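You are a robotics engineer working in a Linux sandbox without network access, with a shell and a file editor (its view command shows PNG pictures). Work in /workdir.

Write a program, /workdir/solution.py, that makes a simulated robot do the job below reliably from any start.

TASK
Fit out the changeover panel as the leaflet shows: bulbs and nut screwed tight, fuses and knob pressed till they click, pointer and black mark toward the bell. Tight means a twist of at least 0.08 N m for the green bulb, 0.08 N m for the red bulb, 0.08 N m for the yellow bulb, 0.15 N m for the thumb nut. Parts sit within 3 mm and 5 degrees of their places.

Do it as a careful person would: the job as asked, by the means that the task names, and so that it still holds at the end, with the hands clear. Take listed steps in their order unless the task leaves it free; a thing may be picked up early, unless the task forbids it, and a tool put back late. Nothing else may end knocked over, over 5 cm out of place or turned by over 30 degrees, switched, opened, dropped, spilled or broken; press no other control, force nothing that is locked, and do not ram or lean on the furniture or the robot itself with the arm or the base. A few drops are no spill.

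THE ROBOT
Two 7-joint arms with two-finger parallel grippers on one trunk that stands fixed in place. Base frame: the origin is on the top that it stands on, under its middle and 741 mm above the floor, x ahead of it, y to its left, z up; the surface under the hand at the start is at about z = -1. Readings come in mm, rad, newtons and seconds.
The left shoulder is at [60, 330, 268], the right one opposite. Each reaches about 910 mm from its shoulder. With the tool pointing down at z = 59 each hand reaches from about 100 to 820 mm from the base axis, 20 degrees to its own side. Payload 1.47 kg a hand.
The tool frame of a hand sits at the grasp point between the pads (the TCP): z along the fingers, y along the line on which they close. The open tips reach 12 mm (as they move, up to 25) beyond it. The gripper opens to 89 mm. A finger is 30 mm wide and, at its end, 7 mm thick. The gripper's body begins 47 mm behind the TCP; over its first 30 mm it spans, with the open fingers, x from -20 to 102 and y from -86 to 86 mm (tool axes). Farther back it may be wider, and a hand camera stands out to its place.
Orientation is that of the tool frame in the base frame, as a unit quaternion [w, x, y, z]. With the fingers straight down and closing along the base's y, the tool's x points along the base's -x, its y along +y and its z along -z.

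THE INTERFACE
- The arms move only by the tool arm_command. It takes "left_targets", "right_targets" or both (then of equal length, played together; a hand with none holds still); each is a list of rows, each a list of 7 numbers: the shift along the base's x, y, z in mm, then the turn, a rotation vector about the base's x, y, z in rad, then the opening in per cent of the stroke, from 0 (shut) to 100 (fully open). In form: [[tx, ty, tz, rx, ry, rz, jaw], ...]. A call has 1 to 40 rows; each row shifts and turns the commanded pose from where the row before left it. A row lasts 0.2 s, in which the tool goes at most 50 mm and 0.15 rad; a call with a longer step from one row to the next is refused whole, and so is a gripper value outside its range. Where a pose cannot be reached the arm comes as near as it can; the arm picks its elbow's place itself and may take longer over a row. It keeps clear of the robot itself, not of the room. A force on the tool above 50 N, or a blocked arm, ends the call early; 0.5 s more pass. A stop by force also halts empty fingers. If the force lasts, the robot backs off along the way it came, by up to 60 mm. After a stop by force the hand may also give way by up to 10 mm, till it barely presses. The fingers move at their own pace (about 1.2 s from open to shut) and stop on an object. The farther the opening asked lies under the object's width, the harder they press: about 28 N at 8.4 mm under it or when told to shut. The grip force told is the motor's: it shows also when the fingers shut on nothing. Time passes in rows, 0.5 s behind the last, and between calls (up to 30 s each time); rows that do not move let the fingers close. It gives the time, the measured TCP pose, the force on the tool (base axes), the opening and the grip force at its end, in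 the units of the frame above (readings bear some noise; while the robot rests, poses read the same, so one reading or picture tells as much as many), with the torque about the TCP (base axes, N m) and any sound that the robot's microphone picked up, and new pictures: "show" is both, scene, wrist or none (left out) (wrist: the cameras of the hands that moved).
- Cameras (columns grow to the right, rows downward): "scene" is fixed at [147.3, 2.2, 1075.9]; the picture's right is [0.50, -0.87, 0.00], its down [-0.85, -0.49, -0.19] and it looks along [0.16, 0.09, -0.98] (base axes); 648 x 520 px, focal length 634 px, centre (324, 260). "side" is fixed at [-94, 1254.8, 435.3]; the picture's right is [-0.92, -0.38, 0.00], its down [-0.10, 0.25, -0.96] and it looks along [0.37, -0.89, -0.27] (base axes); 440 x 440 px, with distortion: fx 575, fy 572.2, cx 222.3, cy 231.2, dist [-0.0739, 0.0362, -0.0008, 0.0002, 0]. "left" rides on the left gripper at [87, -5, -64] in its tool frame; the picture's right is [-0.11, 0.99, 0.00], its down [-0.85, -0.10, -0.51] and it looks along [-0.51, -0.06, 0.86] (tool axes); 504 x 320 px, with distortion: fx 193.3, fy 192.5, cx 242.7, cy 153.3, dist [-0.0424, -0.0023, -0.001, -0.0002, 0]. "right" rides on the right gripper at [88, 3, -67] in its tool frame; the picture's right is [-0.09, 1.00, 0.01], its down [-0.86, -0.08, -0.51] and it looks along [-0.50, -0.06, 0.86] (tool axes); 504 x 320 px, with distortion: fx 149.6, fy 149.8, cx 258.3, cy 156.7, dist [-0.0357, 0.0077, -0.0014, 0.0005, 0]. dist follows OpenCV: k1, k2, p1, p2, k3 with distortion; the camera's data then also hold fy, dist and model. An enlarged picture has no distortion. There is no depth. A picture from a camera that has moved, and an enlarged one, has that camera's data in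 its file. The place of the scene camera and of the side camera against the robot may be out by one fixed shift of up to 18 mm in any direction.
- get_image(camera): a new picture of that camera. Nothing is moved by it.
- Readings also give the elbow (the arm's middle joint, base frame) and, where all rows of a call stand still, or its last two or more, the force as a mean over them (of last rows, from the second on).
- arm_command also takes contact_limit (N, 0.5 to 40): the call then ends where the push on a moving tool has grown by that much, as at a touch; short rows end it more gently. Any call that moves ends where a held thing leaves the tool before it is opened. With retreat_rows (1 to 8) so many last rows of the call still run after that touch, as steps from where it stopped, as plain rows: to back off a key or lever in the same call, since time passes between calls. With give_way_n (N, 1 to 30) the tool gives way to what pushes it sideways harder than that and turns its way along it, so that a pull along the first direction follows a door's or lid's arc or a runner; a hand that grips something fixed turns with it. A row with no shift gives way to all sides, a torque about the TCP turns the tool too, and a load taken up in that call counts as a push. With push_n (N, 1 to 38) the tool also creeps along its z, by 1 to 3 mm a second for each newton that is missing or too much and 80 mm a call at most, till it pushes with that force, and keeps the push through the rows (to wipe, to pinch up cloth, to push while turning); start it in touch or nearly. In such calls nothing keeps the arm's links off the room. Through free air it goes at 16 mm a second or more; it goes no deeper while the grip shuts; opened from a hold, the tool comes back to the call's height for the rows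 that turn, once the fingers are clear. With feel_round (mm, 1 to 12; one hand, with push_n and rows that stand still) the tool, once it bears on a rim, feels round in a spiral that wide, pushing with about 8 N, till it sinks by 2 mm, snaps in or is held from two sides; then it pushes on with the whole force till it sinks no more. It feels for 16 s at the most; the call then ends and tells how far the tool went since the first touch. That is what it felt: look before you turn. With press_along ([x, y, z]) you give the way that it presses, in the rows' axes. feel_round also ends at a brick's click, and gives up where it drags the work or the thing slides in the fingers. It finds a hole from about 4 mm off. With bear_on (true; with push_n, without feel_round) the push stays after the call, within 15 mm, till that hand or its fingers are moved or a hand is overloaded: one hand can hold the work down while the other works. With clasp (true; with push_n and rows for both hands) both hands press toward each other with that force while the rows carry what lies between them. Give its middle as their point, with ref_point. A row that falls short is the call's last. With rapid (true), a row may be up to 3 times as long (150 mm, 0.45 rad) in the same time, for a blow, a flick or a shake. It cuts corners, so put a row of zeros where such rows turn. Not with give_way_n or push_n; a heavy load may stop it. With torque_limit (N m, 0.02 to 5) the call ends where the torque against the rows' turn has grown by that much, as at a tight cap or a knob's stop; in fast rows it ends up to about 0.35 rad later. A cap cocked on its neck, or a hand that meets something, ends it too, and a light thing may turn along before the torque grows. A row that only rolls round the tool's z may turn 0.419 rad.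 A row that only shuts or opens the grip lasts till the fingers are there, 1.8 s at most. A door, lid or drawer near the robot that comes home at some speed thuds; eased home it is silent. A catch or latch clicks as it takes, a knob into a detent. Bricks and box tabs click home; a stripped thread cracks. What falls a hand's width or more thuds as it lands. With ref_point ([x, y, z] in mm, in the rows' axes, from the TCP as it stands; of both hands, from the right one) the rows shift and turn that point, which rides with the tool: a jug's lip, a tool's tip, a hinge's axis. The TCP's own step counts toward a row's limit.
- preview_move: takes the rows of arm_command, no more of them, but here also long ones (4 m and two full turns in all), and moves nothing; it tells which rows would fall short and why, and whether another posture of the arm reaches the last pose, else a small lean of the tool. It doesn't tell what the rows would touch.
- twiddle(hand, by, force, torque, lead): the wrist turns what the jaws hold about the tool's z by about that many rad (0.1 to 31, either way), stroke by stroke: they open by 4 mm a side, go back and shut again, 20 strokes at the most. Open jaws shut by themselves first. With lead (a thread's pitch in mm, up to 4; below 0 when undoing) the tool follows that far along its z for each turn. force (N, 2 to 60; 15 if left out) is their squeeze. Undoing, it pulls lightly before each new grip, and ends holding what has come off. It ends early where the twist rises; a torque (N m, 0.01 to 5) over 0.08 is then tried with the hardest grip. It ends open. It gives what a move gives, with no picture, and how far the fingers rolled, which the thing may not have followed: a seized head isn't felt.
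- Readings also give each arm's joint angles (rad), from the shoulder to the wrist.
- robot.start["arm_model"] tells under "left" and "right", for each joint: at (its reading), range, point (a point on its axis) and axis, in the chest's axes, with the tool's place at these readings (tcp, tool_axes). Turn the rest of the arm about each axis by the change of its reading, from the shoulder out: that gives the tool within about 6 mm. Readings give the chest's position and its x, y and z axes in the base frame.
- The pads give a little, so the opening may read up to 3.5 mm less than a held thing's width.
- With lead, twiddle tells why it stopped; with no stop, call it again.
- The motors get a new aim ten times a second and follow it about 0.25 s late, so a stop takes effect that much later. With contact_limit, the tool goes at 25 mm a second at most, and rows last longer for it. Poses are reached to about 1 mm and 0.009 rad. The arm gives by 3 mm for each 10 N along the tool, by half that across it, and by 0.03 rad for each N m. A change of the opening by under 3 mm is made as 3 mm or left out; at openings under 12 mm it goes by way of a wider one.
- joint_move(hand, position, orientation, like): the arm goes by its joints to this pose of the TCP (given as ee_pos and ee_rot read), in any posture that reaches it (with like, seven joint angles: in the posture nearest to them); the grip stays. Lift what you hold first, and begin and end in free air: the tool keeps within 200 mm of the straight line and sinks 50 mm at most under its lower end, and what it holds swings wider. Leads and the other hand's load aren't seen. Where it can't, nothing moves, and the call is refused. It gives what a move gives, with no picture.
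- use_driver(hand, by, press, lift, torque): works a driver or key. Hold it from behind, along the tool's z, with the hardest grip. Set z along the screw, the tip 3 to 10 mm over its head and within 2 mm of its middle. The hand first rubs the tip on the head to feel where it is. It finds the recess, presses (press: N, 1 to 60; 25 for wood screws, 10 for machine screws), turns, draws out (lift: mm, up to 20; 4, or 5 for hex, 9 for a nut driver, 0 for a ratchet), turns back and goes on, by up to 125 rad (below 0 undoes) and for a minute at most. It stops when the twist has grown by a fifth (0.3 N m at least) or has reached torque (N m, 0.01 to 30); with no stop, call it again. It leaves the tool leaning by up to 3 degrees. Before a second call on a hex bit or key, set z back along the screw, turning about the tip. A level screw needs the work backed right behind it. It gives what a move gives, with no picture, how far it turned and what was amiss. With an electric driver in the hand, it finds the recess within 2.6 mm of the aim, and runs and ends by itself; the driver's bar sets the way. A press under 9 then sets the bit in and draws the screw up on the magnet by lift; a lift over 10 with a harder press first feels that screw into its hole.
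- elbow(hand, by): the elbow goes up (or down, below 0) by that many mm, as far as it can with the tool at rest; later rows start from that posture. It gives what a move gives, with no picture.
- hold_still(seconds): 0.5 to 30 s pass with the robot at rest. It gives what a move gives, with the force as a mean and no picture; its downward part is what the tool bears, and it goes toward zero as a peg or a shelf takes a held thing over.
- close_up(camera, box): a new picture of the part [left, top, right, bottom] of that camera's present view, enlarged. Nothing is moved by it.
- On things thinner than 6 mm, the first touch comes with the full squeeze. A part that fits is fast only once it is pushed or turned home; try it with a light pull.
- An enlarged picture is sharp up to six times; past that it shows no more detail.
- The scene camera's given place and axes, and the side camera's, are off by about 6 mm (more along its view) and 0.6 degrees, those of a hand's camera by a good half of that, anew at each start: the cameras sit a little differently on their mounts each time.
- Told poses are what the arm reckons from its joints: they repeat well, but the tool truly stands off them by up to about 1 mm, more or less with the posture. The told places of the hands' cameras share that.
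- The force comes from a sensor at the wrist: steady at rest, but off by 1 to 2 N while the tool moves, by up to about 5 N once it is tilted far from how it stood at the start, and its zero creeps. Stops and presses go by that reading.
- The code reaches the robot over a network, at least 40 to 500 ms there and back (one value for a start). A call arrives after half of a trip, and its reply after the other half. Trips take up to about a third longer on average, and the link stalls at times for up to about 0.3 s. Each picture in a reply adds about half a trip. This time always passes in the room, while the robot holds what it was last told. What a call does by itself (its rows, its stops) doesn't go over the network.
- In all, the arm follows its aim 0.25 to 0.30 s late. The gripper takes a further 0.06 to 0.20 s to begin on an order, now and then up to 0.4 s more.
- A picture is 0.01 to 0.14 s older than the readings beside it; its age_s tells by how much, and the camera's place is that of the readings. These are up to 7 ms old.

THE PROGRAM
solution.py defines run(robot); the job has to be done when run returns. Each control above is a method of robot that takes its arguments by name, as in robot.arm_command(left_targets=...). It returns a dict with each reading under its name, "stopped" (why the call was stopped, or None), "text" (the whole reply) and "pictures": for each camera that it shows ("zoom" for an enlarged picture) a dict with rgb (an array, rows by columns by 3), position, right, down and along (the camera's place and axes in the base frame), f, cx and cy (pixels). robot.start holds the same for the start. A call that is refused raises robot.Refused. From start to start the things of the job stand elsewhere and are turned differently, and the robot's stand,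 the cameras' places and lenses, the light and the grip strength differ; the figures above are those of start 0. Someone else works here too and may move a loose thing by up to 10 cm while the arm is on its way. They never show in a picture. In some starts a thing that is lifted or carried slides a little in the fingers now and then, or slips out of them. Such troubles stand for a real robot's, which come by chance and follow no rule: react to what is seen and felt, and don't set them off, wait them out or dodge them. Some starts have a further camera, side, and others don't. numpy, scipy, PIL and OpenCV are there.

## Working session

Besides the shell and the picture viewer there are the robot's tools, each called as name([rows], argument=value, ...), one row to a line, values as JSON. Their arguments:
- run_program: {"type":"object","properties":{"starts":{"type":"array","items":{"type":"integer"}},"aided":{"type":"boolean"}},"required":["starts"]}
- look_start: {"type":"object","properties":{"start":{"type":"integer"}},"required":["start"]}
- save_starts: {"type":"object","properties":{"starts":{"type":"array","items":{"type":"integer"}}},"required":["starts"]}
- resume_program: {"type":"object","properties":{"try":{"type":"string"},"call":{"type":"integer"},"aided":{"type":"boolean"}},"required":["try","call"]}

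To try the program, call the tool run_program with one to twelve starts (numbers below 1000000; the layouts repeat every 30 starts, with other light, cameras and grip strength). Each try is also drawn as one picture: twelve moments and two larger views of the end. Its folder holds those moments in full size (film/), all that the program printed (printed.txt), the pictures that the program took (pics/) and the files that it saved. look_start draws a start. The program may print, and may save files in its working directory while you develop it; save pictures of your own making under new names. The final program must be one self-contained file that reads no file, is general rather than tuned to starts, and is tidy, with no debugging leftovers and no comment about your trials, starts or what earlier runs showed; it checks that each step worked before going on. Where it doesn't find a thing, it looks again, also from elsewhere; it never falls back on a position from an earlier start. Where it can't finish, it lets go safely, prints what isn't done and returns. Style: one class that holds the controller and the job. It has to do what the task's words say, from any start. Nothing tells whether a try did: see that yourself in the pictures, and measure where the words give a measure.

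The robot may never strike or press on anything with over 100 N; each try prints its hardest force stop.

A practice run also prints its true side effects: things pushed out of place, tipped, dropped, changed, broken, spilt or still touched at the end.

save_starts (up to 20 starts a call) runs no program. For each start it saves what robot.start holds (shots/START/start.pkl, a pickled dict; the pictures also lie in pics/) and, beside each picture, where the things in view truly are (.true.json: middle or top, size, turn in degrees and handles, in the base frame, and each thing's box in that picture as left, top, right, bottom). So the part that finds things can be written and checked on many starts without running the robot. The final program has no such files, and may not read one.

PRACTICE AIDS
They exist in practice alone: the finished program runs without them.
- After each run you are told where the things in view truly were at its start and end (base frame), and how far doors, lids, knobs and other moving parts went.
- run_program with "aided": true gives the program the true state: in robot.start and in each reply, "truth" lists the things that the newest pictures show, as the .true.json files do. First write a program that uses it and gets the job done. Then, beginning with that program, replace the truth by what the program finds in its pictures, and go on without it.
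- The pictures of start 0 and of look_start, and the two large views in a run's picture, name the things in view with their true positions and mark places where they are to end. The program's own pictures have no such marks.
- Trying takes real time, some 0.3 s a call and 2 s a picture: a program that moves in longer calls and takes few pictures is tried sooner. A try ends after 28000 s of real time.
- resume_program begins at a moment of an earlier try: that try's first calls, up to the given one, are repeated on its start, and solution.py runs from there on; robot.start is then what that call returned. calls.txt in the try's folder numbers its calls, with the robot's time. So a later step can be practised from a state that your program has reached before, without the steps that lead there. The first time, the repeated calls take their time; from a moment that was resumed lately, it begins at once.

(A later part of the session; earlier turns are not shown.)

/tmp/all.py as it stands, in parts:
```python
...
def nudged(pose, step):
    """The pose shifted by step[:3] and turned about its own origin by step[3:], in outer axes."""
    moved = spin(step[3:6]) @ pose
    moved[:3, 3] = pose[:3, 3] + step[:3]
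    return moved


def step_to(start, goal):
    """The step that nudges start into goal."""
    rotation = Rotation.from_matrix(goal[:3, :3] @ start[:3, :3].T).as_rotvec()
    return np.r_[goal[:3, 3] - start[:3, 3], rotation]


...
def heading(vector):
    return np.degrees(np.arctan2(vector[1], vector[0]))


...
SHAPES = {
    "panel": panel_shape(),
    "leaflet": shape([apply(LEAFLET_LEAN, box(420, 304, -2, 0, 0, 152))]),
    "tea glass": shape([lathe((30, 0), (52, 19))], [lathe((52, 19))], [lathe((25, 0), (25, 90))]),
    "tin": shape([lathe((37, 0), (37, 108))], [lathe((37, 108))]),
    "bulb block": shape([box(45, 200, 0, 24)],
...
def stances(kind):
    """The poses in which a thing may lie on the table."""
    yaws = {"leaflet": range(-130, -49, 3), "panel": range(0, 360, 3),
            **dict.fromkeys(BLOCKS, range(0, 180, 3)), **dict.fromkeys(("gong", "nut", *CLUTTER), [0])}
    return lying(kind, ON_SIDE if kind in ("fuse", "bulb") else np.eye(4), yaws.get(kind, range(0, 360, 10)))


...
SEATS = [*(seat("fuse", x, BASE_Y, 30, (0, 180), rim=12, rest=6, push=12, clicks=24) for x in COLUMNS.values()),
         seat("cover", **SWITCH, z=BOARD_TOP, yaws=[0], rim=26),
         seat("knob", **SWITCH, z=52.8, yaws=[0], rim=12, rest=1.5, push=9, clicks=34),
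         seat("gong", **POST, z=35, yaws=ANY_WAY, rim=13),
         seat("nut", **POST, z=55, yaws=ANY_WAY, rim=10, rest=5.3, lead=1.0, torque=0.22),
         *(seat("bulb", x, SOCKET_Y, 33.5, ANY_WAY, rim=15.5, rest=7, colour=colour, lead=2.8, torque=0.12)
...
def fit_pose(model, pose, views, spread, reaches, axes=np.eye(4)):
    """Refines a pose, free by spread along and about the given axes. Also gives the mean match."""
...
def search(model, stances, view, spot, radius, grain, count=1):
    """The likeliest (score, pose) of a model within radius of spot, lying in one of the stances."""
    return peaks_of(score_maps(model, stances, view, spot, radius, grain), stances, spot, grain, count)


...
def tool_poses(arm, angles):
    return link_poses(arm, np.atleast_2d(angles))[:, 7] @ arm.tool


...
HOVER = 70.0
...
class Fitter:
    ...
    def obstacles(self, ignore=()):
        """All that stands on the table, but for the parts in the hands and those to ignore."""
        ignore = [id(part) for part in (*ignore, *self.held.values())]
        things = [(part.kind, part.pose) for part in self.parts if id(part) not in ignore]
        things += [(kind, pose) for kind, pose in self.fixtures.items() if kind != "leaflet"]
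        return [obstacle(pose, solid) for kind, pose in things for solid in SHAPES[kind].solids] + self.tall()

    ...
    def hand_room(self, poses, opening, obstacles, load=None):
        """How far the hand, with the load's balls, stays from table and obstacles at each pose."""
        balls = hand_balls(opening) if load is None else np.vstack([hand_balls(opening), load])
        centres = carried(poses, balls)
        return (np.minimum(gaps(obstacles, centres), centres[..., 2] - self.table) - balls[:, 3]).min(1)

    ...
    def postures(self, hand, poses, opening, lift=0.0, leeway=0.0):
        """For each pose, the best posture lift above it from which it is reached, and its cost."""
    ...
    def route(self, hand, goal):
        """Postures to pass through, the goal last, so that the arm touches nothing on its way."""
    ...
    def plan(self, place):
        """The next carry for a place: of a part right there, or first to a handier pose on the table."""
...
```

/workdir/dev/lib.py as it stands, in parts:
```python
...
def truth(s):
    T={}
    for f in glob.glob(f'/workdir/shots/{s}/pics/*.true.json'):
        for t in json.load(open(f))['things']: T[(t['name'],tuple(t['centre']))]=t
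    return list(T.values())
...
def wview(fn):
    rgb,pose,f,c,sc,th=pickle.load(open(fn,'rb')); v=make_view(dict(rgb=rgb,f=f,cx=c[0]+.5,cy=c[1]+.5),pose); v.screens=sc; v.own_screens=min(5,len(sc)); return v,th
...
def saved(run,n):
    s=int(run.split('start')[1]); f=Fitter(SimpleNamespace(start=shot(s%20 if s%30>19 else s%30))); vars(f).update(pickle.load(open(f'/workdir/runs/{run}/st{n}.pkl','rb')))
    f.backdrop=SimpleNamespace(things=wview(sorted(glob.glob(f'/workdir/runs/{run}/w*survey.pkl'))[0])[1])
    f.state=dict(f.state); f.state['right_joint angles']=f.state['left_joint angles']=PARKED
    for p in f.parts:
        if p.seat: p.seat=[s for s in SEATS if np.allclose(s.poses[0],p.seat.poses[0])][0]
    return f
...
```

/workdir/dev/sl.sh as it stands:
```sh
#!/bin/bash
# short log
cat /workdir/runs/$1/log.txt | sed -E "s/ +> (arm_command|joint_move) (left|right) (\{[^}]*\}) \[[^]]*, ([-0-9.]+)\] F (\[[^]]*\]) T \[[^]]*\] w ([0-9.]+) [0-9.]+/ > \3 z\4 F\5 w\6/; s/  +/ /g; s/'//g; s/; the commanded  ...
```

```bash
cd /workdir && cat > /tmp/t.py <<'E'
exec(open('/workdir/dev/lib.py').read())
v,_=wview('/workdir/runs/031_start12/w0014_tall.pkl')
print([ (t['centre'],t['yaw'],t['foot_top_z']) for t in truth(12) if 'panel' in t['name']])
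spot=np.array([340,0,0.])
for sc,pose in search(SHAPES['panel'],stances('panel'),v,spot,380,4,6):
    p,m=fit_pose(SHAPES["panel"], pose, [v], [20, 20, 25, 0.012, 0.012, 0.1],(12, 8, 6, 4, 3, 2, 1.5, 1))
    print(round(sc,3),pose[:3,3],heading(pose[:,0]),'->',p[:3,3],heading(p[:,0]),m)
E
python3 /tmp/t.py
```

```text
[([305.0, -141.0, 23.0], -86.0, [-9.0, 56.0])]
0.569 [ 292. -120.    0.] -84.00000000000003 -> [ 297.97 -119.96  -11.53] -84.84708110470991 0.8971901632827116
0.356 [288. -52.   0.] -84.00000000000003 -> [293.36 -53.11 -14.84] -84.75999318541422 0.5264034165921162
0.306 [ 300. -184.    0.] -84.00000000000003 -> [ 305.8  -186.76  -16.21] -84.68680562637661 0.539282173948245
0.26 [280.  12.   0.] -84.00000000000003 -> [288.37  13.81 -17.29] -84.73960534715 0.3642201122508379
0.205 [280.  76.   0.] -87.0 -> [284.88  76.7  -15.78] -87.43342957105578 0.22954465932567444
0.195 [ 308. -252.    0.] -84.00000000000003 -> [ 312.48 -253.5   -18.25] -84.59652388610985 0.40675546238992516
```

```bash
cd /workdir && dev/sl.sh 031_start4 200 | grep -v "review\|SAVED" | tail -42; ls runs/031_start12/pics | sed -n 1,60p | tr '\n' ' '
```

```text
[807 c409] located [(np.float64(0.0), 120), (np.float64(0.0), 120), (np.float64(0.0), 120), (np.float64(0.0), 120), (np.float64(0.0), 120), (np.float64(0.0), 120), (np.float64(-0.13), 90), (np.float64
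[807 c409] examine [ 84.8 -193.69 0.78]
[836 c420] SETBACK knob no free way for the left arm 
[846 c432] leads [[270.0, -415.0, 10.0], [310.0, 285.0, 10.0], [275.0, -510.0, 10.0]] [(knob, None)]
[846 c432] examine [ 270. -415. 10.18]
[872 c442] located [(np.float64(0.12), 91), (np.float64(0.11), 86), (np.float64(0.11), 87), (np.float64(0.1), 89), (np.float64(0.1), 89), (np.float64(0.09), 83), (np.float64(0.08), 83), (np.float64(0.
[872 c442] examine [310. 285. 10.18]
[901 c454] located [(np.float64(0.31), 61), (np.float64(0.28), 60), (np.float64(0.26), 61), (np.float64(0.24), 107), (np.float64(0.23), 61), (np.float64(0.23), 61), (np.float64(0.23), 61), (np.float64
[901 c454] examine [ 275. -510. 10.18]
[935 c466] located [(np.float64(0.0), 120), (np.float64(0.0), 120), (np.float64(-0.13), 75), (np.float64(-0.13), 75), (np.float64(-0.13), 75), (np.float64(-0.13), 75), (np.float64(-0.13), 90), (np.flo
[935 c466] examine [-21.85 332.37 0.78]
[974 c480] located [(np.float64(0.31), 53), (np.float64(0.29), 120), (np.float64(0.28), 53), (np.float64(0.23), 76), (np.float64(0.2), 112), (np.float64(0.19), 110), (np.float64(0.18), 68), (np.float6
[974 c480] examine [ 84.9 -193.68 0.78]
[1005 c491] SETBACK knob no free way for the left arm 
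[1014 c503] leads [[275.0, -415.0, 10.0], [310.0, 285.0, 10.0], [275.0, -510.0, 10.0]] [(knob, None)]
[1014 c503] examine [ 275. -415. 10.18]
[1040 c513] located [(np.float64(0.13), 51), (np.float64(0.12), 80), (np.float64(0.12), 92), (np.float64(0.1), 86), (np.float64(0.1), 86), (np.float64(0.1), 93), (np.float64(0.09), 82), (np.float64(0.
[1040 c513] examine [310. 285. 10.18]
[1069 c525] located [(np.float64(0.23), 61), (np.float64(0.22), 60), (np.float64(0.21), 60), (np.float64(0.21), 61), (np.float64(0.21), 58), (np.float64(0.2), 110), (np.float64(0.17), 110), (np.float6
[1069 c525] examine [ 275. -510. 10.18]
[1103 c537] located [(np.float64(0.0), 135), (np.float64(0.0), 135), (np.float64(0.0), 135), (np.float64(0.0), 135), (np.float64(0.0), 120), (np.float64(0.0), 120), (np.float64(-0.07), 90), (np.float6
[1103 c537] examine [ 84.85 -193.7 0.78]
[1133 c548] SETBACK knob no free way for the left arm 
[1142 c560] leads [[270.0, -415.0, 10.0], [310.0, 290.0, 10.0], [275.0, -510.0, 10.0]] [(knob, None)]
[1142 c560] examine [ 270. -415. 10.18]
[1168 c570] located [(np.float64(0.12), 89), (np.float64(0.11), 89), (np.float64(0.09), 86), (np.float64(0.09), 91), (np.float64(0.08), 90), (np.float64(0.08), 121), (np.float64(0.07), 86), (np.float6
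[1168 c570] examine [310. 290. 10.18]
[1198 c582] located [(np.float64(0.33), 61), (np.float64(0.29), 131), (np.float64(0.27), 132), (np.float64(0.26), 60), (np.float64(0.26), 65), (np.float64(0.23), 61), (np.float64(0.23), 108), (np.floa
[1198 c582] examine [ 275. -510. 10.18]
[1231 c594] located [(np.float64(0.0), 120), (np.float64(0.0), 120), (np.float64(0.0), 120), (np.float64(0.0), 120), (np.float64(-0.13), 75), (np.float64(-0.13), 75), (np.float64(-0.13), 75), (np.floa
[1231 c594] examine [ 84.88 -193.32 0.78]
[1261 c605] SETBACK knob no free way for the left arm 
[1271 c617] leads [[270.0, -415.0, 10.0], [310.0, 290.0, 10.0], [275.0, -510.0, 10.0]] [(knob, None)]
[1271 c617] examine [ 270. -415. 10.18]
[1297 c627] located [(np.float64(0.12), 91), (np.float64(0.11), 85), (np.float64(0.11), 90), (np.float64(0.11), 90), (np.float64(0.11), 85), (np.float64(0.1), 90), (np.float64(0.09), 62), (np.float64(
[1297 c627] examine [310. 290. 10.18]
[1326 c639] located [(np.float64(0.29), 61), (np.float64(0.29), 70), (np.float64(0.28), 108), (np.float64(0.24), 61), (np.float64(0.24), 61), (np.float64(0.21), 108), (np.float64(0.2), 109), (np.float
[1326 c639] examine [ 275. -510. 10.18]
[1361 c652] located [(np.float64(0.0), 120), (np.float64(0.0), 120), (np.float64(-0.13), 75), (np.float64(-0.13), 75), (np.float64(-0.13), 75), (np.float64(-0.13), 75), (np.float64(-0.13), 75), (np.fl
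[1361 c652] examine [ 84.77 -193.61 0.78]
[1391 c663] SETBACK knob no free way for the left arm 
[1400 c666] END real 1536.43 cpu 402.39 /workdir/runs/031_start4
000_left.json 000_left.png 000_right.json 000_right.png 000_scene.json 000_scene.png 000_side.json 000_side.png 008_zoom.json 008_zoom.png 009_zoom.json 009_zoom.png 010_zoom.json 010_zoom.png 011_zoom.json 011_zoom.png 012_zoom.json 012_zoom.png 013_zoom.json 013_zoom.png 014_zoom.json 014_zoom.png 015_zoom.json 015_zoom.png 016_zoom.json 016_zoom.png 023_zoom.json 023_zoom.png 027_zoom.json 027_zoom.png 030_zoom.json 030_zoom.png 034_zoom.json 034_zoom.png 044_zoom.json 044_zoom.png 048_zoom.json 048_zoom.png 051_zoom.json 051_zoom.png 055_zoom.json 055_zoom.png 060_zoom.json 060_zoom.png 061_zoom.json 061_zoom.png 062_zoom.json 062_zoom.png 063_zoom.json 063_zoom.png 064_zoom.json 064_zoom.png 065_zoom.json 065_zoom.png 066_zoom.json 066_zoom.png 067_zoom.json 067_zoom.png 068_zoom.json 068_zoom.png 
```

```bash
cd /workdir && dev/sl.sh 031_start36 170 | grep -v "review\|push_n" | tail -90
```

```text
[311 c171] PLAN fuse left True 2.25 40 58 30.00 [231.9 620. 6.72] 90.00 [241.51 174.76 25.72] 0.00
[317 c175] refit fuse 0.82 [ 1.35 1.18 0.1 0.1 -0.27 0.01] 0.62 4.41
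[321 c178] refit fuse 0.90 [-0.31 -0.08 -0.11 -0.03 0.28 0.17] 0.91 0.43
[324 c180] gripped 40.00 40 22.30 [ 0.5 -0.3 1.3]
[326 c182] hold fuse 0.91 [-0.05 -0.36 -0.05 0. -0.02 -0.03] 40.00
[334 c187] hold fuse 0.73 [1.08 0.4 1.34 0. 1.49 0.04] 40.00
[334 c187] slid? 0.94 1.79 [-1.41 0. 4.34 -0.02 2.18 0.01] [ 0.87 -0. -0.5 ]
[334 c187] SLID fuse 0.94 [-1.41 0. 4.34 -0.02 2.18 0.01] 40.00
[334 c188] panel 0.87 [-1.28 -0.63 -0.07] [-0.08 0.04 0.2 ]
[339 c190] sunk fuse [-0.31 0.24 3.98 -0. 0.48 0.04]
[350 c198] inspect fuse 0.75 [ 0.04 0.03 0.08 -0.09 0.03 -0.06]
[350 c198] SAVED 198
[350 c198] PLAN cover right True 0.47 66 84 0.36 [ 525.2 -128.87 -4.3 ] 0.36 [258.35 77. 17.72] 0.00
[367 c206] refit cover 0.94 [-0.97 -0.33 -0.66 0.07 0.32 -0.11] 0.95 0.02
[371 c209] refit cover 0.89 [ 0.01 -0.13 0.08 -0.11 0.02 0.06] 0.89 0.14
[374 c211] gripped 65.90 66 23.10 [-0.4 0.3 0.5]
[376 c213] hold cover 0.92 [-0.01 -0.07 -0.02 0.05 -0. 0.01] 65.90
[380 c217] hold cover 0.13 [ 0.32 0.03 0.19 0.02 0.62 -0.03] 65.90
[380 c217] slid? 0.93 4.21 [ 0.29 0.04 6.07 -0.04 -0.01 -0.09] [ 0. -0. -1.]
[380 c217] SLID cover 0.93 [ 0.29 0.04 6.07 -0.04 -0.01 -0.09] 65.90
[380 c218] panel 0.95 [ 0.99 -0.66 0.4 ] [-0.05 0.03 -0.11]
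[387 c220] sunk cover [ 0.11 0.42 -0.55 -0.16 -0.06 0.1 ]
[392 c224] inspect cover 0.95 [ 0.65 0.02 -0.2 -0. 0.08 0.05]
[392 c224] SAVED 224
[392 c224] examine [115.52 100.13 6.33]
[405 c234] located [(np.float64(0.7), 0), (np.float64(0.7), 0), (np.float64(0.7), 0), (np.float64(0.4), 16), (np.float64(0.38), 129), (np.float64(0.37), 122), (np.float64
[405 c234] examined knob 0.70 [115.36 100.56 5.93] 0.20
[405 c234] PLAN knob right True 0.82 12 30 0.20 [115.34 101.52 -4.68] 0.20 [259.34 76.35 48.52] 0.00
[422 c238] refit knob 0.75 [ 0.24 -0.36 0.06 0.06 -0.02 0.38] 0.75 0.26
[426 c241] refit knob 0.78 [-0. 0.24 0.43 0.06 -0.05 0.02] 0.78 0.12
[429 c243] gripped 12.20 12 25.50 [-0.2 0.3 0.2]
[430 c245] hold knob 0.87 [ 0.1 -0.01 0.01 -0. 0.43 0.03] 12.20
[436 c249] hold knob 0.86 [0.04 0.01 0. 0.01 0.19 0.03] 12.20
[436 c250] panel 0.84 [ 0.83 0.09 -0.29] [-0.04 -0.02 0.16]
[440 c252] sunk knob [-0.3 0.11 10.98 -0.29 -0.16 -0. ]
[442 c254] hold knob 0.87 [ 0.04 0.01 -0.01 0.01 0.26 0.02] 12.20
[442 c255] panel 0.82 [ 0.08 -0.07 -0.18] [-0.12 -0. 0.01]
[446 c257] sunk knob [-0.23 -0.86 10.19 -0.21 -0.08 0.08]
[449 c258] sunk knob [-0.11 -0.95 1.7 1.42 1.37 -0.01]
[462 c268] inspect knob 0.94 [-0.15 -0.69 -0.35 0.1 0.05 0.18]
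[462 c268] SAVED 268
[462 c268] PLAN gong left True 1.04 56 74 30.12 [113.63 0.47 -4.32] 0.17 [372.3 97.39 30.72] 0.00
[479 c276] refit gong 0.14 [-9.53 9.3 0.3 0.06 -0.12 -0.27] 0.17 10.70
[479 c276] SETBACK gong it does not lie as it was thought to 
[479 c276] SAVED 276
[490 c290] leads [[115.0, 55.0, 16.0], [160.0, 105.0, 16.0], [295.0, -10.0, 16.0]] [(gong, None)]
[490 c290] examine [115. 55. 15.72]
[515 c301] located [(np.float64(0.42), 96), (np.float64(0.39), 86), (np.float64(0.37), 96), (np.float64(0.35), 103), (np.float64(0.35), 79), (np.float64(0.32), 73), (np.f
[515 c301] examine [160. 105. 15.72]
[539 c311] located [(np.float64(0.38), 121), (np.float64(0.37), 102), (np.float64(0.36), 83), (np.float64(0.34), 91), (np.float64(0.31), 134), (np.float64(0.29), 63), (np
[539 c311] examine [295. -10. 15.72]
[578 c325] located [(np.float64(0.24), 79), (np.float64(0.23), 74), (np.float64(0.23), 81), (np.float64(0.2), 92), (np.float64(0.19), 58), (np.float64(0.18), 110), (np.fl
[578 c325] examine [73.82 -0.92 5.7 ]
[614 c340] located [(np.float64(0.43), 1), (np.float64(0.42), 1), (np.float64(0.42), 174), (np.float64(0.41), 170), (np.float64(0.39), 174), (np.float64(0.38), 174), (np.
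[614 c340] examine [113.64 0.44 5.68]
[641 c351] located [(np.float64(0.78), 0), (np.float64(0.77), 0), (np.float64(0.63), 179), (np.float64(0.63), 179), (np.float64(0.63), 179), (np.float64(0.6), 166), (np.f
[641 c351] examined gong 0.78 [73.64 -0.71 6.06] 0.05
[641 c351] PLAN gong left False 3.50 56 74 40.01 [73.64 -0.7 -3.94] 0.05 [ 272.07 -116.42 15.59] 45.00
[686 c359] refit gong 0.13 [-1.19 -0.68 -0. -0. 0.03 -0.16] 0.12 10.26
[686 c359] SETBACK gong it does not lie as it was thought to 
[686 c359] SAVED 359
[696 c373] leads [[115.0, 55.0, 16.0], [160.0, 105.0, 16.0], [140.0, 180.0, 16.0]] [(gong, None)]
[696 c373] examine [115. 55. 15.72]
[718 c384] located [(np.float64(0.38), 96), (np.float64(0.37), 86), (np.float64(0.36), 102), (np.float64(0.29), 94), (np.float64(0.29), 95), (np.float64(0.28), 94), (np.f
[718 c384] examine [160. 105. 15.72]
[740 c394] located [(np.float64(0.44), 59), (np.float64(0.37), 120), (np.float64(0.34), 94), (np.float64(0.3), 100), (np.float64(0.29), 102), (np.float64(0.28), 101), (np
[740 c394] examine [140. 180. 15.72]
[770 c405] located [(np.float64(0.44), 89), (np.float64(0.39), 87), (np.float64(0.39), 105), (np.float64(0.26), 95), (np.float64(0.24), 95), (np.float64(0.2), 92), (np.fl
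[770 c405] examine [73.86 -0.87 5.69]
[792 c417] located [(np.float64(0.44), 173), (np.float64(0.43), 173), (np.float64(0.43), 173), (np.float64(0.4), 1), (np.float64(0.31), 82), (np.float64(0.3), 15), (np.fl
[792 c417] search [ 260. -360. 5.72] left 0.13 [(gong, None)]
[823 c427] search [110. 0. 5.72] right 0.16 [(gong, None)]
[842 c436] SETBACK gong no hand can take it where it lies 
[842 c436] SAVED 436
[874 c448] leads [[115.0, 55.0, 16.0], [160.0, 105.0, 16.0], [140.0, 180.0, 16.0]] []
[874 c448] SETBACK gong no hand can take it where it lies 
[874 c448] SAVED 448
[874 c457] leads [[115.0, 55.0, 16.0], [160.0, 105.0, 16.0], [140.0, 180.0, 16.0]] []
[874 c457] SETBACK gong no hand can take it where it lies 
[874 c457] SAVED 457
[874 c466] leads [[115.0, 55.0, 16.0], [160.0, 105.0, 16.0], [140.0, 180.0, 16.0]] []
[874 c466] SETBACK gong no hand can take it where it lies 
[874 c466] SAVED 466
[874 c475] leads [[115.0, 55.0, 16.0], [160.0, 105.0, 16.0], [140.0, 180.0, 16.0]] []
[874 c475] SETBACK gong no hand can take it where it lies 
[874 c475] SAVED 475
[874 c484] leads [[115.0, 55.0, 16.0], [160.0, 105.0, 16.0], [140.0, 180.0, 16.0]] []
[874 c484] SETBACK gong no hand can take it where it lies 
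[874 c484] SAVED 484
[874 c484] END real 1289.51 cpu 400.90 /workdir/runs/031_start36
```

```bash
cd /workdir && dev/sl.sh 031_start36 170 | grep -v "review\|push_n" | head -50; echo; dev/sl.sh 031_start4 170 | grep -v "review\|push_n\|hold\|refit\|gripped\|sunk\|inspect\|panel" | head -24
```

```text
[0 c0] SAVED 0
[13 c14] tall leaflet 0.51 0.70 [593.44 260.74 1. ] -81.87
[70 c46] tall leaflet 0.47 0.71 [587.18 253.15 -3.28] -80.59
[70 c46] tall tea glass 0.18 0.20 [621.96 583.98 -3.28] 0.04
[89 c53] tall tea glass 0.76 0.98 [483.86 740.38 -3.28] 0.73
[89 c53] tall tin 0.16 0.21 [ 530.19 -132.78 -3.28] 3.83
[102 c60] tall tin 0.68 0.77 [ 732.86 -340.28 -3.28] -0.28
[102 c60] leads [] [(fuse, None), (knob, None)]
[102 c60] SAVED 60
[102 c60] PLAN fuse left True 2.93 40 58 29.94 [278.29 618.45 6.69] 89.94 [217.36 305.64 25.72] 0.00
[140 c67] refit fuse 0.83 [ 1.01 0.29 0.32 0.12 0.06 -0.33] 0.62 4.49
[145 c70] refit fuse 0.92 [ 0.05 -0.04 0.09 -0.19 0.03 0.1 ] 0.94 0.45
[148 c72] gripped 40.00 40 22.80 [ 0.4 -0.3 0.5]
[149 c74] hold fuse 0.84 [-0.07 -0.25 -0.09 -0.1 -0.09 0.02] 40.00
[156 c79] hold fuse 0.87 [ 0.06 -0.09 0.1 -0.07 0.28 0.04] 40.00
[156 c80] panel 0.89 [-0.48 1.84 0.49] [ 0.13 0.01 -0.02]
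[160 c82] sunk fuse [-0.09 0.07 4.71 0.08 0.47 -0.1 ]
[171 c90] inspect fuse 0.67 [ 0.26 0.3 0.04 0.21 0.04 -0.24]
[171 c90] SAVED 90
[171 c90] PLAN fuse right True 3.54 40 58 34.89 [ 5.56 246.94 6.69] 89.89 [229.09 241.6 25.72] 0.00
[195 c99] refit fuse 0.86 [-0.41 0.35 0.42 0.43 0.33 0.06] 0.86 0.24
[200 c102] refit fuse 0.93 [-0.19 0.74 -0.35 0.14 -0.12 -0.45] 0.93 0.42
[203 c104] gripped 40.00 40 22.60 [-0.5 0. 0.4]
[204 c106] hold fuse 0.93 [-0.18 -0.06 -0.19 0. 0.16 -0.02] 40.00
[204 c106] REFUSED joint_move it found no way there; nothing moved
[212 c111] hold fuse 0.93 [ 0.2 0.05 0.25 -0.02 0.53 0.02] 40.00
[212 c112] panel 0.91 [ 0.36 -0.94 0.16] [ 0.12 -0.08 -0.13]
[217 c114] sunk fuse [-0.21 -0.07 0.49 0.13 0.16 0.14]
[223 c120] inspect fuse 0.73 [-0.11 0.12 -0.05 0.08 1.03 0.1 ]
[223 c120] SAVED 120
[223 c120] search [ 260. -360. 5.72] left 0.13 [(fuse, None), (knob, None)]
[245 c131] search [ 410. -450. 5.72] right 0.15 [(fuse, None), (knob, None)]
[262 c140] search [ 230. -540. 5.72] right 0.17 [(fuse, None), (knob, None)]
[266 c144] search [140. 450. 5.72] left 0.26 [(fuse, None), (knob, None)]
[280 c153] PLAN fuse left False 3.88 52 70 14.99 [ 78.28 563.18 6.67] 90.01 [231.9 620. 6.72] 90.00
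[290 c157] refit fuse 0.88 [-2.1 0.32 -0.38 0.39 -0.1 0.23] 0.87 0.24
[294 c160] refit fuse 0.84 [ 0.35 0.5 0.73 0.05 0.21 -0.27] 0.85 0.33
[297 c162] gripped 51.80 52 23.10 [1.5 0.2 2.1]
[299 c164] hold fuse 0.82 [ 0.07 -0.37 0. -0.13 0.35 0.09] 51.80
[303 c167] hold fuse 0.80 [ 0.79 -0.43 0.43 0.02 2.05 0.01] 51.80
[306 c169] > {contact_limit: 3} z25.2 F[0.2, 0.1, 0.8] w51.80 [stopped in row 8 (left hand)]
[311 c171] PLAN fuse left True 2.25 40 58 30.00 [231.9 620. 6.72] 90.00 [241.51 174.76 25.72] 0.00
[317 c175] refit fuse 0.82 [ 1.35 1.18 0.1 0.1 -0.27 0.01] 0.62 4.41
[321 c178] refit fuse 0.90 [-0.31 -0.08 -0.11 -0.03 0.28 0.17] 0.91 0.43
[324 c180] gripped 40.00 40 22.30 [ 0.5 -0.3 1.3]
[326 c182] hold fuse 0.91 [-0.05 -0.36 -0.05 0. -0.02 -0.03] 40.00
[334 c187] hold fuse 0.73 [1.08 0.4 1.34 0. 1.49 0.04] 40.00
[334 c187] slid? 0.94 1.79 [-1.41 0. 4.34 -0.02 2.18 0.01] [ 0.87 -0. -0.5 ]
[334 c187] SLID fuse 0.94 [-1.41 0. 4.34 -0.02 2.18 0.01] 40.00
[334 c188] panel 0.87 [-1.28 -0.63 -0.07] [-0.08 0.04 0.2 ]

[0 c0] SAVED 0
[13 c14] tall leaflet 0.52 0.58 [632.82 -37.75 1. ] -82.92
[71 c45] tall leaflet 0.56 0.73 [635.29 -47.94 -8.82] -82.61
[71 c45] tall tea glass 0.73 0.97 [572.45 432.74 -8.82] -0.87
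[71 c45] tall tin 0.09 0.10 [ 721.59 -444.47 -8.82] -0.60
[85 c50] tall tin 0.64 0.78 [ 807.15 -555.22 -8.82] -1.22
[85 c50] leads [] [(knob, None)]
[85 c50] SAVED 50
[85 c50] PLAN fuse right True 2.61 40 58 24.84 [305.02 341.07 1.12] 89.84 [270.02 17.6 20.18] 0.00
[158 c82] SAVED 82
[158 c82] PLAN fuse right True 2.53 40 50 39.94 [407.26 344.3 1.16] 89.94 [291.24 -46.19 20.18] 0.00
[184 c99] slid? 0.82 0.27 [ 0.53 -0.14 -0.7 0.04 0.82 -0.05] [-0.77 0. -0.64]
[207 c114] SAVED 114
[207 c114] PLAN fuse left True 2.96 40 58 55.01 [150.03 300.41 1.19] 90.01 [ 312.48 -110.33 20.18] 0.00
[230 c126] SETBACK fuse it does not lie as it was thought to 
[230 c126] SAVED 126
[242 c141] leads [[245.0, 310.0, 10.0], [310.0, 285.0, 10.0], [395.0, 395.0, 10.0]] [(knob, None)]
[242 c141] PLAN fuse left True 2.72 40 58 55.28 [216.94 350.23 1.24] 90.28 [ 312.48 -110.33 20.18] 0.00
[272 c151] located [(np.float64(0.81), 100), (np.float64(0.81), 100), (np.float64(0.81), 100), (np.float64(0.81), 100), (np.float64(0.81), 100), (np.float64(0.81), 100), 
[272 c151] examined fuse 0.81 [234.37 353.83 0.81] 100.39
[272 c151] PLAN fuse right False 3.93 40 58 4.62 [217.25 348.93 4.08] 100.39 [300.95 364.32 1.18] 90.00
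[321 c172] > {contact_limit: 3} z20.7 F[0.7, 0.1, 0.1] w39.90 [stopped in row 9 (right hand)]
[326 c174] PLAN fuse left True 2.59 40 58 55.00 [300.95 364.32 1.18] 90.00 [ 312.48 -110.33 20.18] 0.00
[382 c212] SAVED 212
```

```bash
cd /workdir && ls runs/031_start36/v*survey* runs/031_start36/v*035* runs/031_start36/v*034* runs/031_start4/v*survey*; python3 - <<'E'
from PIL import Image
import glob
fs=sorted(glob.glob('/workdir/runs/031_start36/v*survey*'))
ims=[Image.open(f).resize((842,676)) for f in (fs[0],fs[1],fs[2],fs[-1])]
M=Image.new('RGB',(1684,1352))
for k,im in enumerate(ims): M.paste(im,(842*(k%2),676*(k//2)))
M.save('/tmp/a.png')
E
```

```text
runs/031_start36/v0060_survey.jpg
runs/031_start36/v0290_survey.jpg
runs/031_start36/v0340_examine0.jpg
runs/031_start36/v0340_examine1.jpg
runs/031_start36/v0340_examine2.jpg
runs/031_start36/v0351_examine0.jpg
runs/031_start36/v0351_examine1.jpg
runs/031_start36/v0351_examine2.jpg
runs/031_start36/v0359_refit.jpg
runs/031_start36/v0373_survey.jpg
runs/031_start36/v0448_survey.jpg
runs/031_start36/v0457_survey.jpg
runs/031_start36/v0466_survey.jpg
runs/031_start36/v0475_survey.jpg
runs/031_start36/v0484_survey.jpg
runs/031_start4/v0050_survey.jpg
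runs/031_start4/v0141_survey.jpg
runs/031_start4/v0261_survey.jpg
runs/031_start4/v0318_survey.jpg
runs/031_start4/v0375_survey.jpg
runs/031_start4/v0432_survey.jpg
runs/031_start4/v0503_survey.jpg
runs/031_start4/v0560_survey.jpg
runs/031_start4/v0617_survey.jpg
```

View /tmp/a.png

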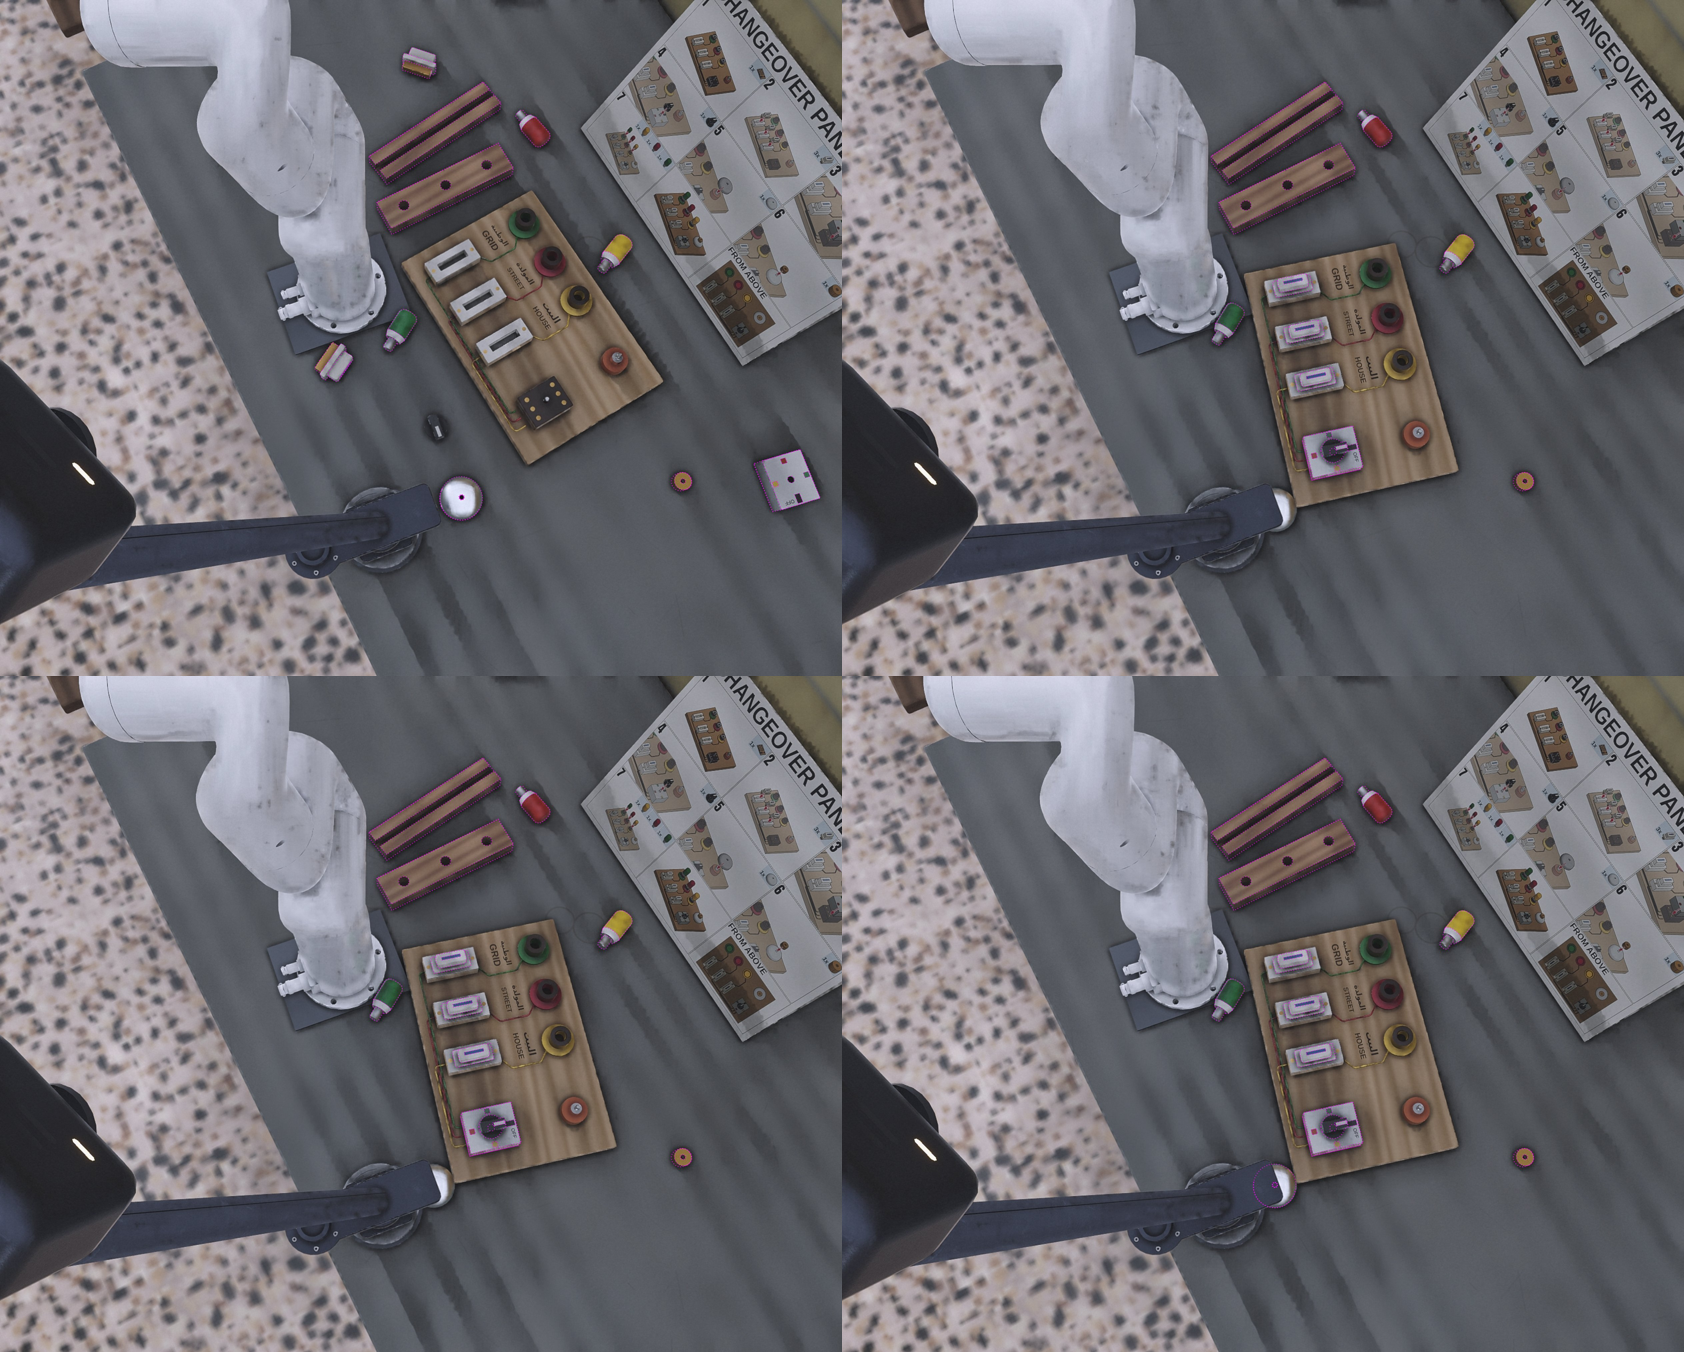

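```bash
cd /workdir && sed -n 262,280p runs/031_start36/calls.txt | cut -c1-330; grep -n "c26[0-9]\]\|c27[0-9]\]" runs/031_start36/log.txt | cut -c1-260; cat build.sh
```

```text
262 454.9 s arm_command
263 456.1 s arm_command
264 457.3 s arm_command
265 458.8 s arm_command
266 460.2 s arm_command
267 461.6 s arm_command
268 461.7 s close_up
269 464.9 s arm_command
270 468.1 s joint_move
271 471.0 s joint_move
272 471.9 s arm_command
273 475.1 s joint_move
274 478.2 s joint_move
275 479.0 s arm_command
276 479.1 s close_up
277 480.8 s arm_command
278 482.2 s arm_command
279 485.4 s joint_move
280 488.9 s joint_move
140:[450 c260]    > arm_command right {'push_n': 16} [259.0, 75.7, 81.2] F [-1.5, -3.3, 15.8] T [-0.22, 0.18, 0.0] w 12.20 25.90 []
141:[452 c261]    > arm_command right {'push_n': 18} [258.8, 75.6, 80.2] F [-0.9, -2.0, 16.4] T [-0.24, 0.26, 0.0] w 12.20 25.60 ['heard: snap']
142:[454 c262]    > arm_command right {'push_n': 12} [258.8, 75.5, 80.2] F [0.5, 1.7, 11.6] T [-0.2, 0.17, 0.0] w 12.20 25.60 []
143:[455 c263]    > arm_command right {'push_n': 6} [258.8, 75.6, 80.2] F [1.4, 2.9, 6.1] T [-0.11, 0.14, 0.0] w 12.20 25.80 []
144:[456 c264]    > arm_command right {'push_n': 4} [258.8, 75.6, 80.2] F [1.4, 2.7, 3.0] T [-0.03, 0.08, -0.01] w 12.20 25.50 []
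145:[457 c265]    > arm_command right {'push_n': 2} [258.8, 75.7, 80.3] F [1.3, 2.7, 1.9] T [-0.1, 0.11, -0.01] w 12.20 25.30 []
146:[462 c268] inspect knob 0.94 [-0.15 -0.69 -0.35  0.1   0.05  0.18]
147:[462 c268] SAVED 268
148:[462 c268] PLAN gong left True 1.04 56 74 30.12 [113.63   0.47  -4.32] 0.17 [372.3   97.39  30.72] 0.00
149:[479 c276] refit gong 0.14 [-9.53  9.3   0.3   0.06 -0.12 -0.27] 0.17 10.70
150:[479 c276] SETBACK gong it does not lie as it was thought to 
151:[479 c276] SAVED 276
#!/bin/bash
cd /workdir; cat src/*.py "$@" > solution.py; python3 -m py_compile solution.py
```

```bash
cd /workdir && cat > solution.py <<'E'
def run(robot):
    r=robot.get_image(camera='scene')
    s=robot.start
    print(s['time'],'L',s['left_ee_pos'],'R',s['right_ee_pos'])
    t=r['truth']
    if isinstance(t,dict): t=t.get('things',t)
    for x in t:
        if any(k in x['name'] for k in('panel','gong')): print(x['name'],x['centre'],x['yaw'])
E
```

```text
(no output)
```

resume_program(try="031_start36", call=273, aided=true)

```text
start 36: the program ran to its end; ended at 477 s after 1 calls; force stops 0; side effects: none; picture: runs/032_start36/film.png
truly, at the start (base frame, mm): changeover panel middle [289.0, 192.0, 29.0], turned -80.0 degrees; switch cover middle [525.0, -129.0, 12.0], turned 176.0 degrees; bell gong middle [113.0, 1.0, 7.0], turned -77.0 degrees; green bulb middle [114.0, 243.0, 11.0], turned 122.0 degrees; red bulb middle [408.0, 471.0, 11.0], turned -6.0 degrees; yellow bulb middle [440.0, 243.0, 11.0], turned 31.0 degrees; porcelain fuse middle [16.0, 233.0, 8.0], turned -53.0 degrees; porcelain fuse middle [291.0, 632.0, 8.0], turned 49.0 degrees; porcelain fuse middle [72.0, 545.0, 8.0], turned -103.0 degrees; pointer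 knob middle [116.0, 100.0, 7.0], turned -180.0 degrees; thumb nut middle [396.0, -82.0, 4.0], turned 15.0 degrees; grooved block middle [272.0, 515.0, 6.0], turned -74.0 degrees; leaflet middle [607.0, 255.0, 129.0], turned -81.0 degrees; bulb block middle [252.0, 423.0, 9.0], turned -82.0 degrees; istikan tea glass middle [482.0, 739.0, 42.0], turned -65.0 degrees; blue-rimmed tea saucer middle [482.0, 739.0, 6.0], turned -77.0 degrees
truly, at the end (base frame, mm): changeover panel middle [289.0, 192.0, 29.0], turned -80.0 degrees; switch cover middle [259.0, 76.0, 34.0], turned -80.0 degrees; bell gong middle [113.0, 1.0, 7.0], turned -77.0 degrees; green bulb middle [114.0, 243.0, 11.0], turned 122.0 degrees; red bulb middle [408.0, 471.0, 11.0], turned -6.0 degrees; yellow bulb middle [440.0, 243.0, 11.0], turned 31.0 degrees; porcelain fuse middle [230.0, 240.0, 45.0], turned -80.0 degrees; porcelain fuse middle [217.0, 306.0, 45.0], turned -80.0 degrees; porcelain fuse middle [242.0, 174.0, 45.0], turned -80.0 degrees; pointer knob middle [261.0, 77.0, 60.0], turned -79.0 degrees; thumb nut middle [396.0, -82.0, 4.0], turned 15.0 degrees; leaflet middle [607.0, 255.0, 129.0], turned -81.0 degrees; bulb block middle [252.0, 423.0, 9.0], turned -82.0 degrees; grooved block middle [272.0, 515.0, 6.0], turned -74.0 degrees
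477.2 L [428.8, 278.2, 110.7] R [247.2, -734.9, 204.1]
changeover panel [289.0, 192.0, 29.0] -80.0
bell gong [113.0, 1.0, 7.0] -77.0
```

```bash
cd /workdir && cat >> solution.py <<'E'
    print(s['text'])
E
```

```text
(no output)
```

resume_program(try="031_start36", call=274, aided=true)

```text
start 36: the program ran to its end; ended at 480 s after 1 calls; force stops 0; side effects: none; picture: runs/033_start36/film.png
truly, at the start (base frame, mm): changeover panel middle [289.0, 192.0, 29.0], turned -80.0 degrees; switch cover middle [525.0, -129.0, 12.0], turned 176.0 degrees; bell gong middle [113.0, 1.0, 7.0], turned -77.0 degrees; green bulb middle [114.0, 243.0, 11.0], turned 122.0 degrees; red bulb middle [408.0, 471.0, 11.0], turned -6.0 degrees; yellow bulb middle [440.0, 243.0, 11.0], turned 31.0 degrees; porcelain fuse middle [16.0, 233.0, 8.0], turned -53.0 degrees; porcelain fuse middle [291.0, 632.0, 8.0], turned 49.0 degrees; porcelain fuse middle [72.0, 545.0, 8.0], turned -103.0 degrees; pointer knob middle [116.0, 100.0, 7.0], turned -180.0 degrees; thumb nut middle [396.0, -82.0, 4.0], turned 15.0 degrees; grooved block middle [272.0, 515.0, 6.0], turned -74.0 degrees; leaflet middle [607.0, 255.0, 129.0], turned -81.0 degrees; bulb block middle [252.0, 423.0, 9.0], turned -82.0 degrees; istikan tea glass middle [482.0, 739.0, 42.0], turned -65.0 degrees; blue-rimmed tea saucer middle [482.0, 739.0, 6.0], turned -77.0 degrees
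truly, at the end (base frame, mm): changeover panel middle [235.0, 147.0, 29.0], turned -99.0 degrees; switch cover middle [169.0, 49.0, 34.0], turned -99.0 degrees; bell gong middle [73.0, 2.0, 7.0], turned -81.0 degrees; green bulb middle [108.0, 251.0, 11.0], turned 129.0 degrees; red bulb middle [408.0, 471.0, 11.0], turned -6.0 degrees; yellow bulb middle [440.0, 243.0, 11.0], turned 31.0 degrees; porcelain fuse middle [195.0, 212.0, 45.0], turned -99.0 degrees; porcelain fuse middle [206.0, 278.0, 45.0], turned -99.0 degrees; porcelain fuse middle [185.0, 146.0, 45.0], turned -99.0 degrees; pointer knob middle [170.0, 48.0, 60.0], turned -99.0 degrees; thumb nut middle [396.0, -82.0, 4.0], turned 15.0 degrees
480.1 L [113.1, 0.7, 93.9] R [247.3, -734.8, 204.2]
changeover panel [235.0, 147.0, 29.0] -99.0
bell gong [73.0, 2.0, 7.0] -81.0
time: 480.1
left_ee_pos: [113.1, 0.7, 93.9]
left_ee_rot: [-0.036, 0.957, -0.132, -0.257]
left_force: [0.6, -0.4, 0.3]
left_ft_torque: [0.04, 0.07, -0.01]
left_grip_width: 73.9
left_finger_force: 0.1
left_joint angles: [0.883, 0.03, 0.286, 2.443, 0.454, 1.063, 0.595]
left_elbow: [86.0, 274.8, 559.0]
right_ee_pos: [247.3, -734.8, 204.2]
right_ee_rot: [-0.019, 0.925, 0.38, 0.006]
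right_force: [0.2, 0.3, 0.1]
right_ft_torque: [-0.06, 0.02, -0.01]
right_grip_width: 21.8
right_finger_force: 0.0
right_joint angles: [-2.789, 0.225, 1.714, 2.128, -0.232, 1.093, -1.735]
right_elbow: [22.9, -398.7, 554.9]
chest position: [0.1, -0.2, 268.2]
chest axes: [[1.0, 0.0, 0.0], [0.0, 1.0, 0.0], [0.0, 0.0, 1.0]]
```

```bash
cd /workdir && sed -i 's|start=shot(s%20 if s%30>19 else s%30)|start=shot(s if glob.glob(f"/workdir/shots/{s}") else s%20 if s%30>19 else s%30)|' dev/lib.py && cat > /tmp/t.py <<'E'
exec(open('/workdir/dev/lib.py').read())
f=saved('031_start36',268)
c=f.plan(SEATS[5]); print(c.hand,c.cost)
f.state['left_grip_width']=74
q,_=f.postures('left',(c.part.pose@c.hold.pose)[None],74,HOVER,leeway=4)
R=f.route('left',q[0]); arm=f.arms['left']
for r in R: print(r,tool_poses(arm,r)[0][:3,3])
obs=f.obstacles()
P=tool_poses(arm,np.linspace(R[0],R[1],21))
C=np.array([nudged(P[0],t*step_to(P[0],P[-1])) for t in np.linspace(0,1,21)])
for p,a,c_,b in zip(P,f.hand_room(P,74,obs),C,f.hand_room(C,74,obs)): print(p[:3,3],round(a),'|',c_[:3,3],round(b))
E
python3 /tmp/t.py
```

```text
left 1.0372847165936145
[-0.85  0.09  0.89  2.29  0.16  1.07 -0.61] [435.07 279.39 120.13]
[1.14 0.03 0.03 2.44 0.46 1.07 0.59] [113.66   0.4   93.67]
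[435.07 279.39 120.13] 42 | [435.07 279.39 120.13] 42
[428.24 256.31 117.7 ] 47 | [419.   265.44 118.8 ] 55
[420.07 233.87 115.42] 54 | [402.93 251.49 117.48] 67
[410.62 212.14 113.28] 57 | [386.86 237.54 116.16] 55
[399.93 191.19 111.27] 55 | [370.79 223.59 114.84] 47
[388.07 171.07 109.4 ] 44 | [354.72 209.64 113.51] 44
[375.1  151.85 107.65] 38 | [338.65 195.69 112.19] 40
[361.07 133.57 106.02] 38 | [322.58 181.74 110.87] 37
[346.06 116.3  104.5 ] 43 | [306.51 167.79 109.55] 39
[330.12 100.07 103.1 ] 36 | [290.44 153.84 108.22] 35
[313.32  84.93 101.81] 35 | [274.37 139.89 106.9 ] 26
[295.74  70.91 100.61] 31 | [258.3  125.94 105.58] 21
[277.43  58.06  99.51] 14 | [242.22 111.99 104.26] 21
[258.48  46.41  98.51] 1 | [226.15  98.04 102.93] 32
[238.94  35.98  97.59] 0 | [210.08  84.09 101.61] 33
[218.9   26.81  96.76] 10 | [194.01  70.14 100.29] 31
[198.42  18.91  96.  ] 26 | [177.94  56.19  98.96] 38
[177.58  12.31  95.32] 43 | [161.87  42.24  97.64] 44
[156.45   7.01  94.71] 39 | [145.8   28.3   96.32] 28
[135.12   3.04  94.16] 18 | [129.73  14.35  95.  ] 12
[113.66   0.4   93.67] -1 | [113.66   0.4   93.67] -1
```

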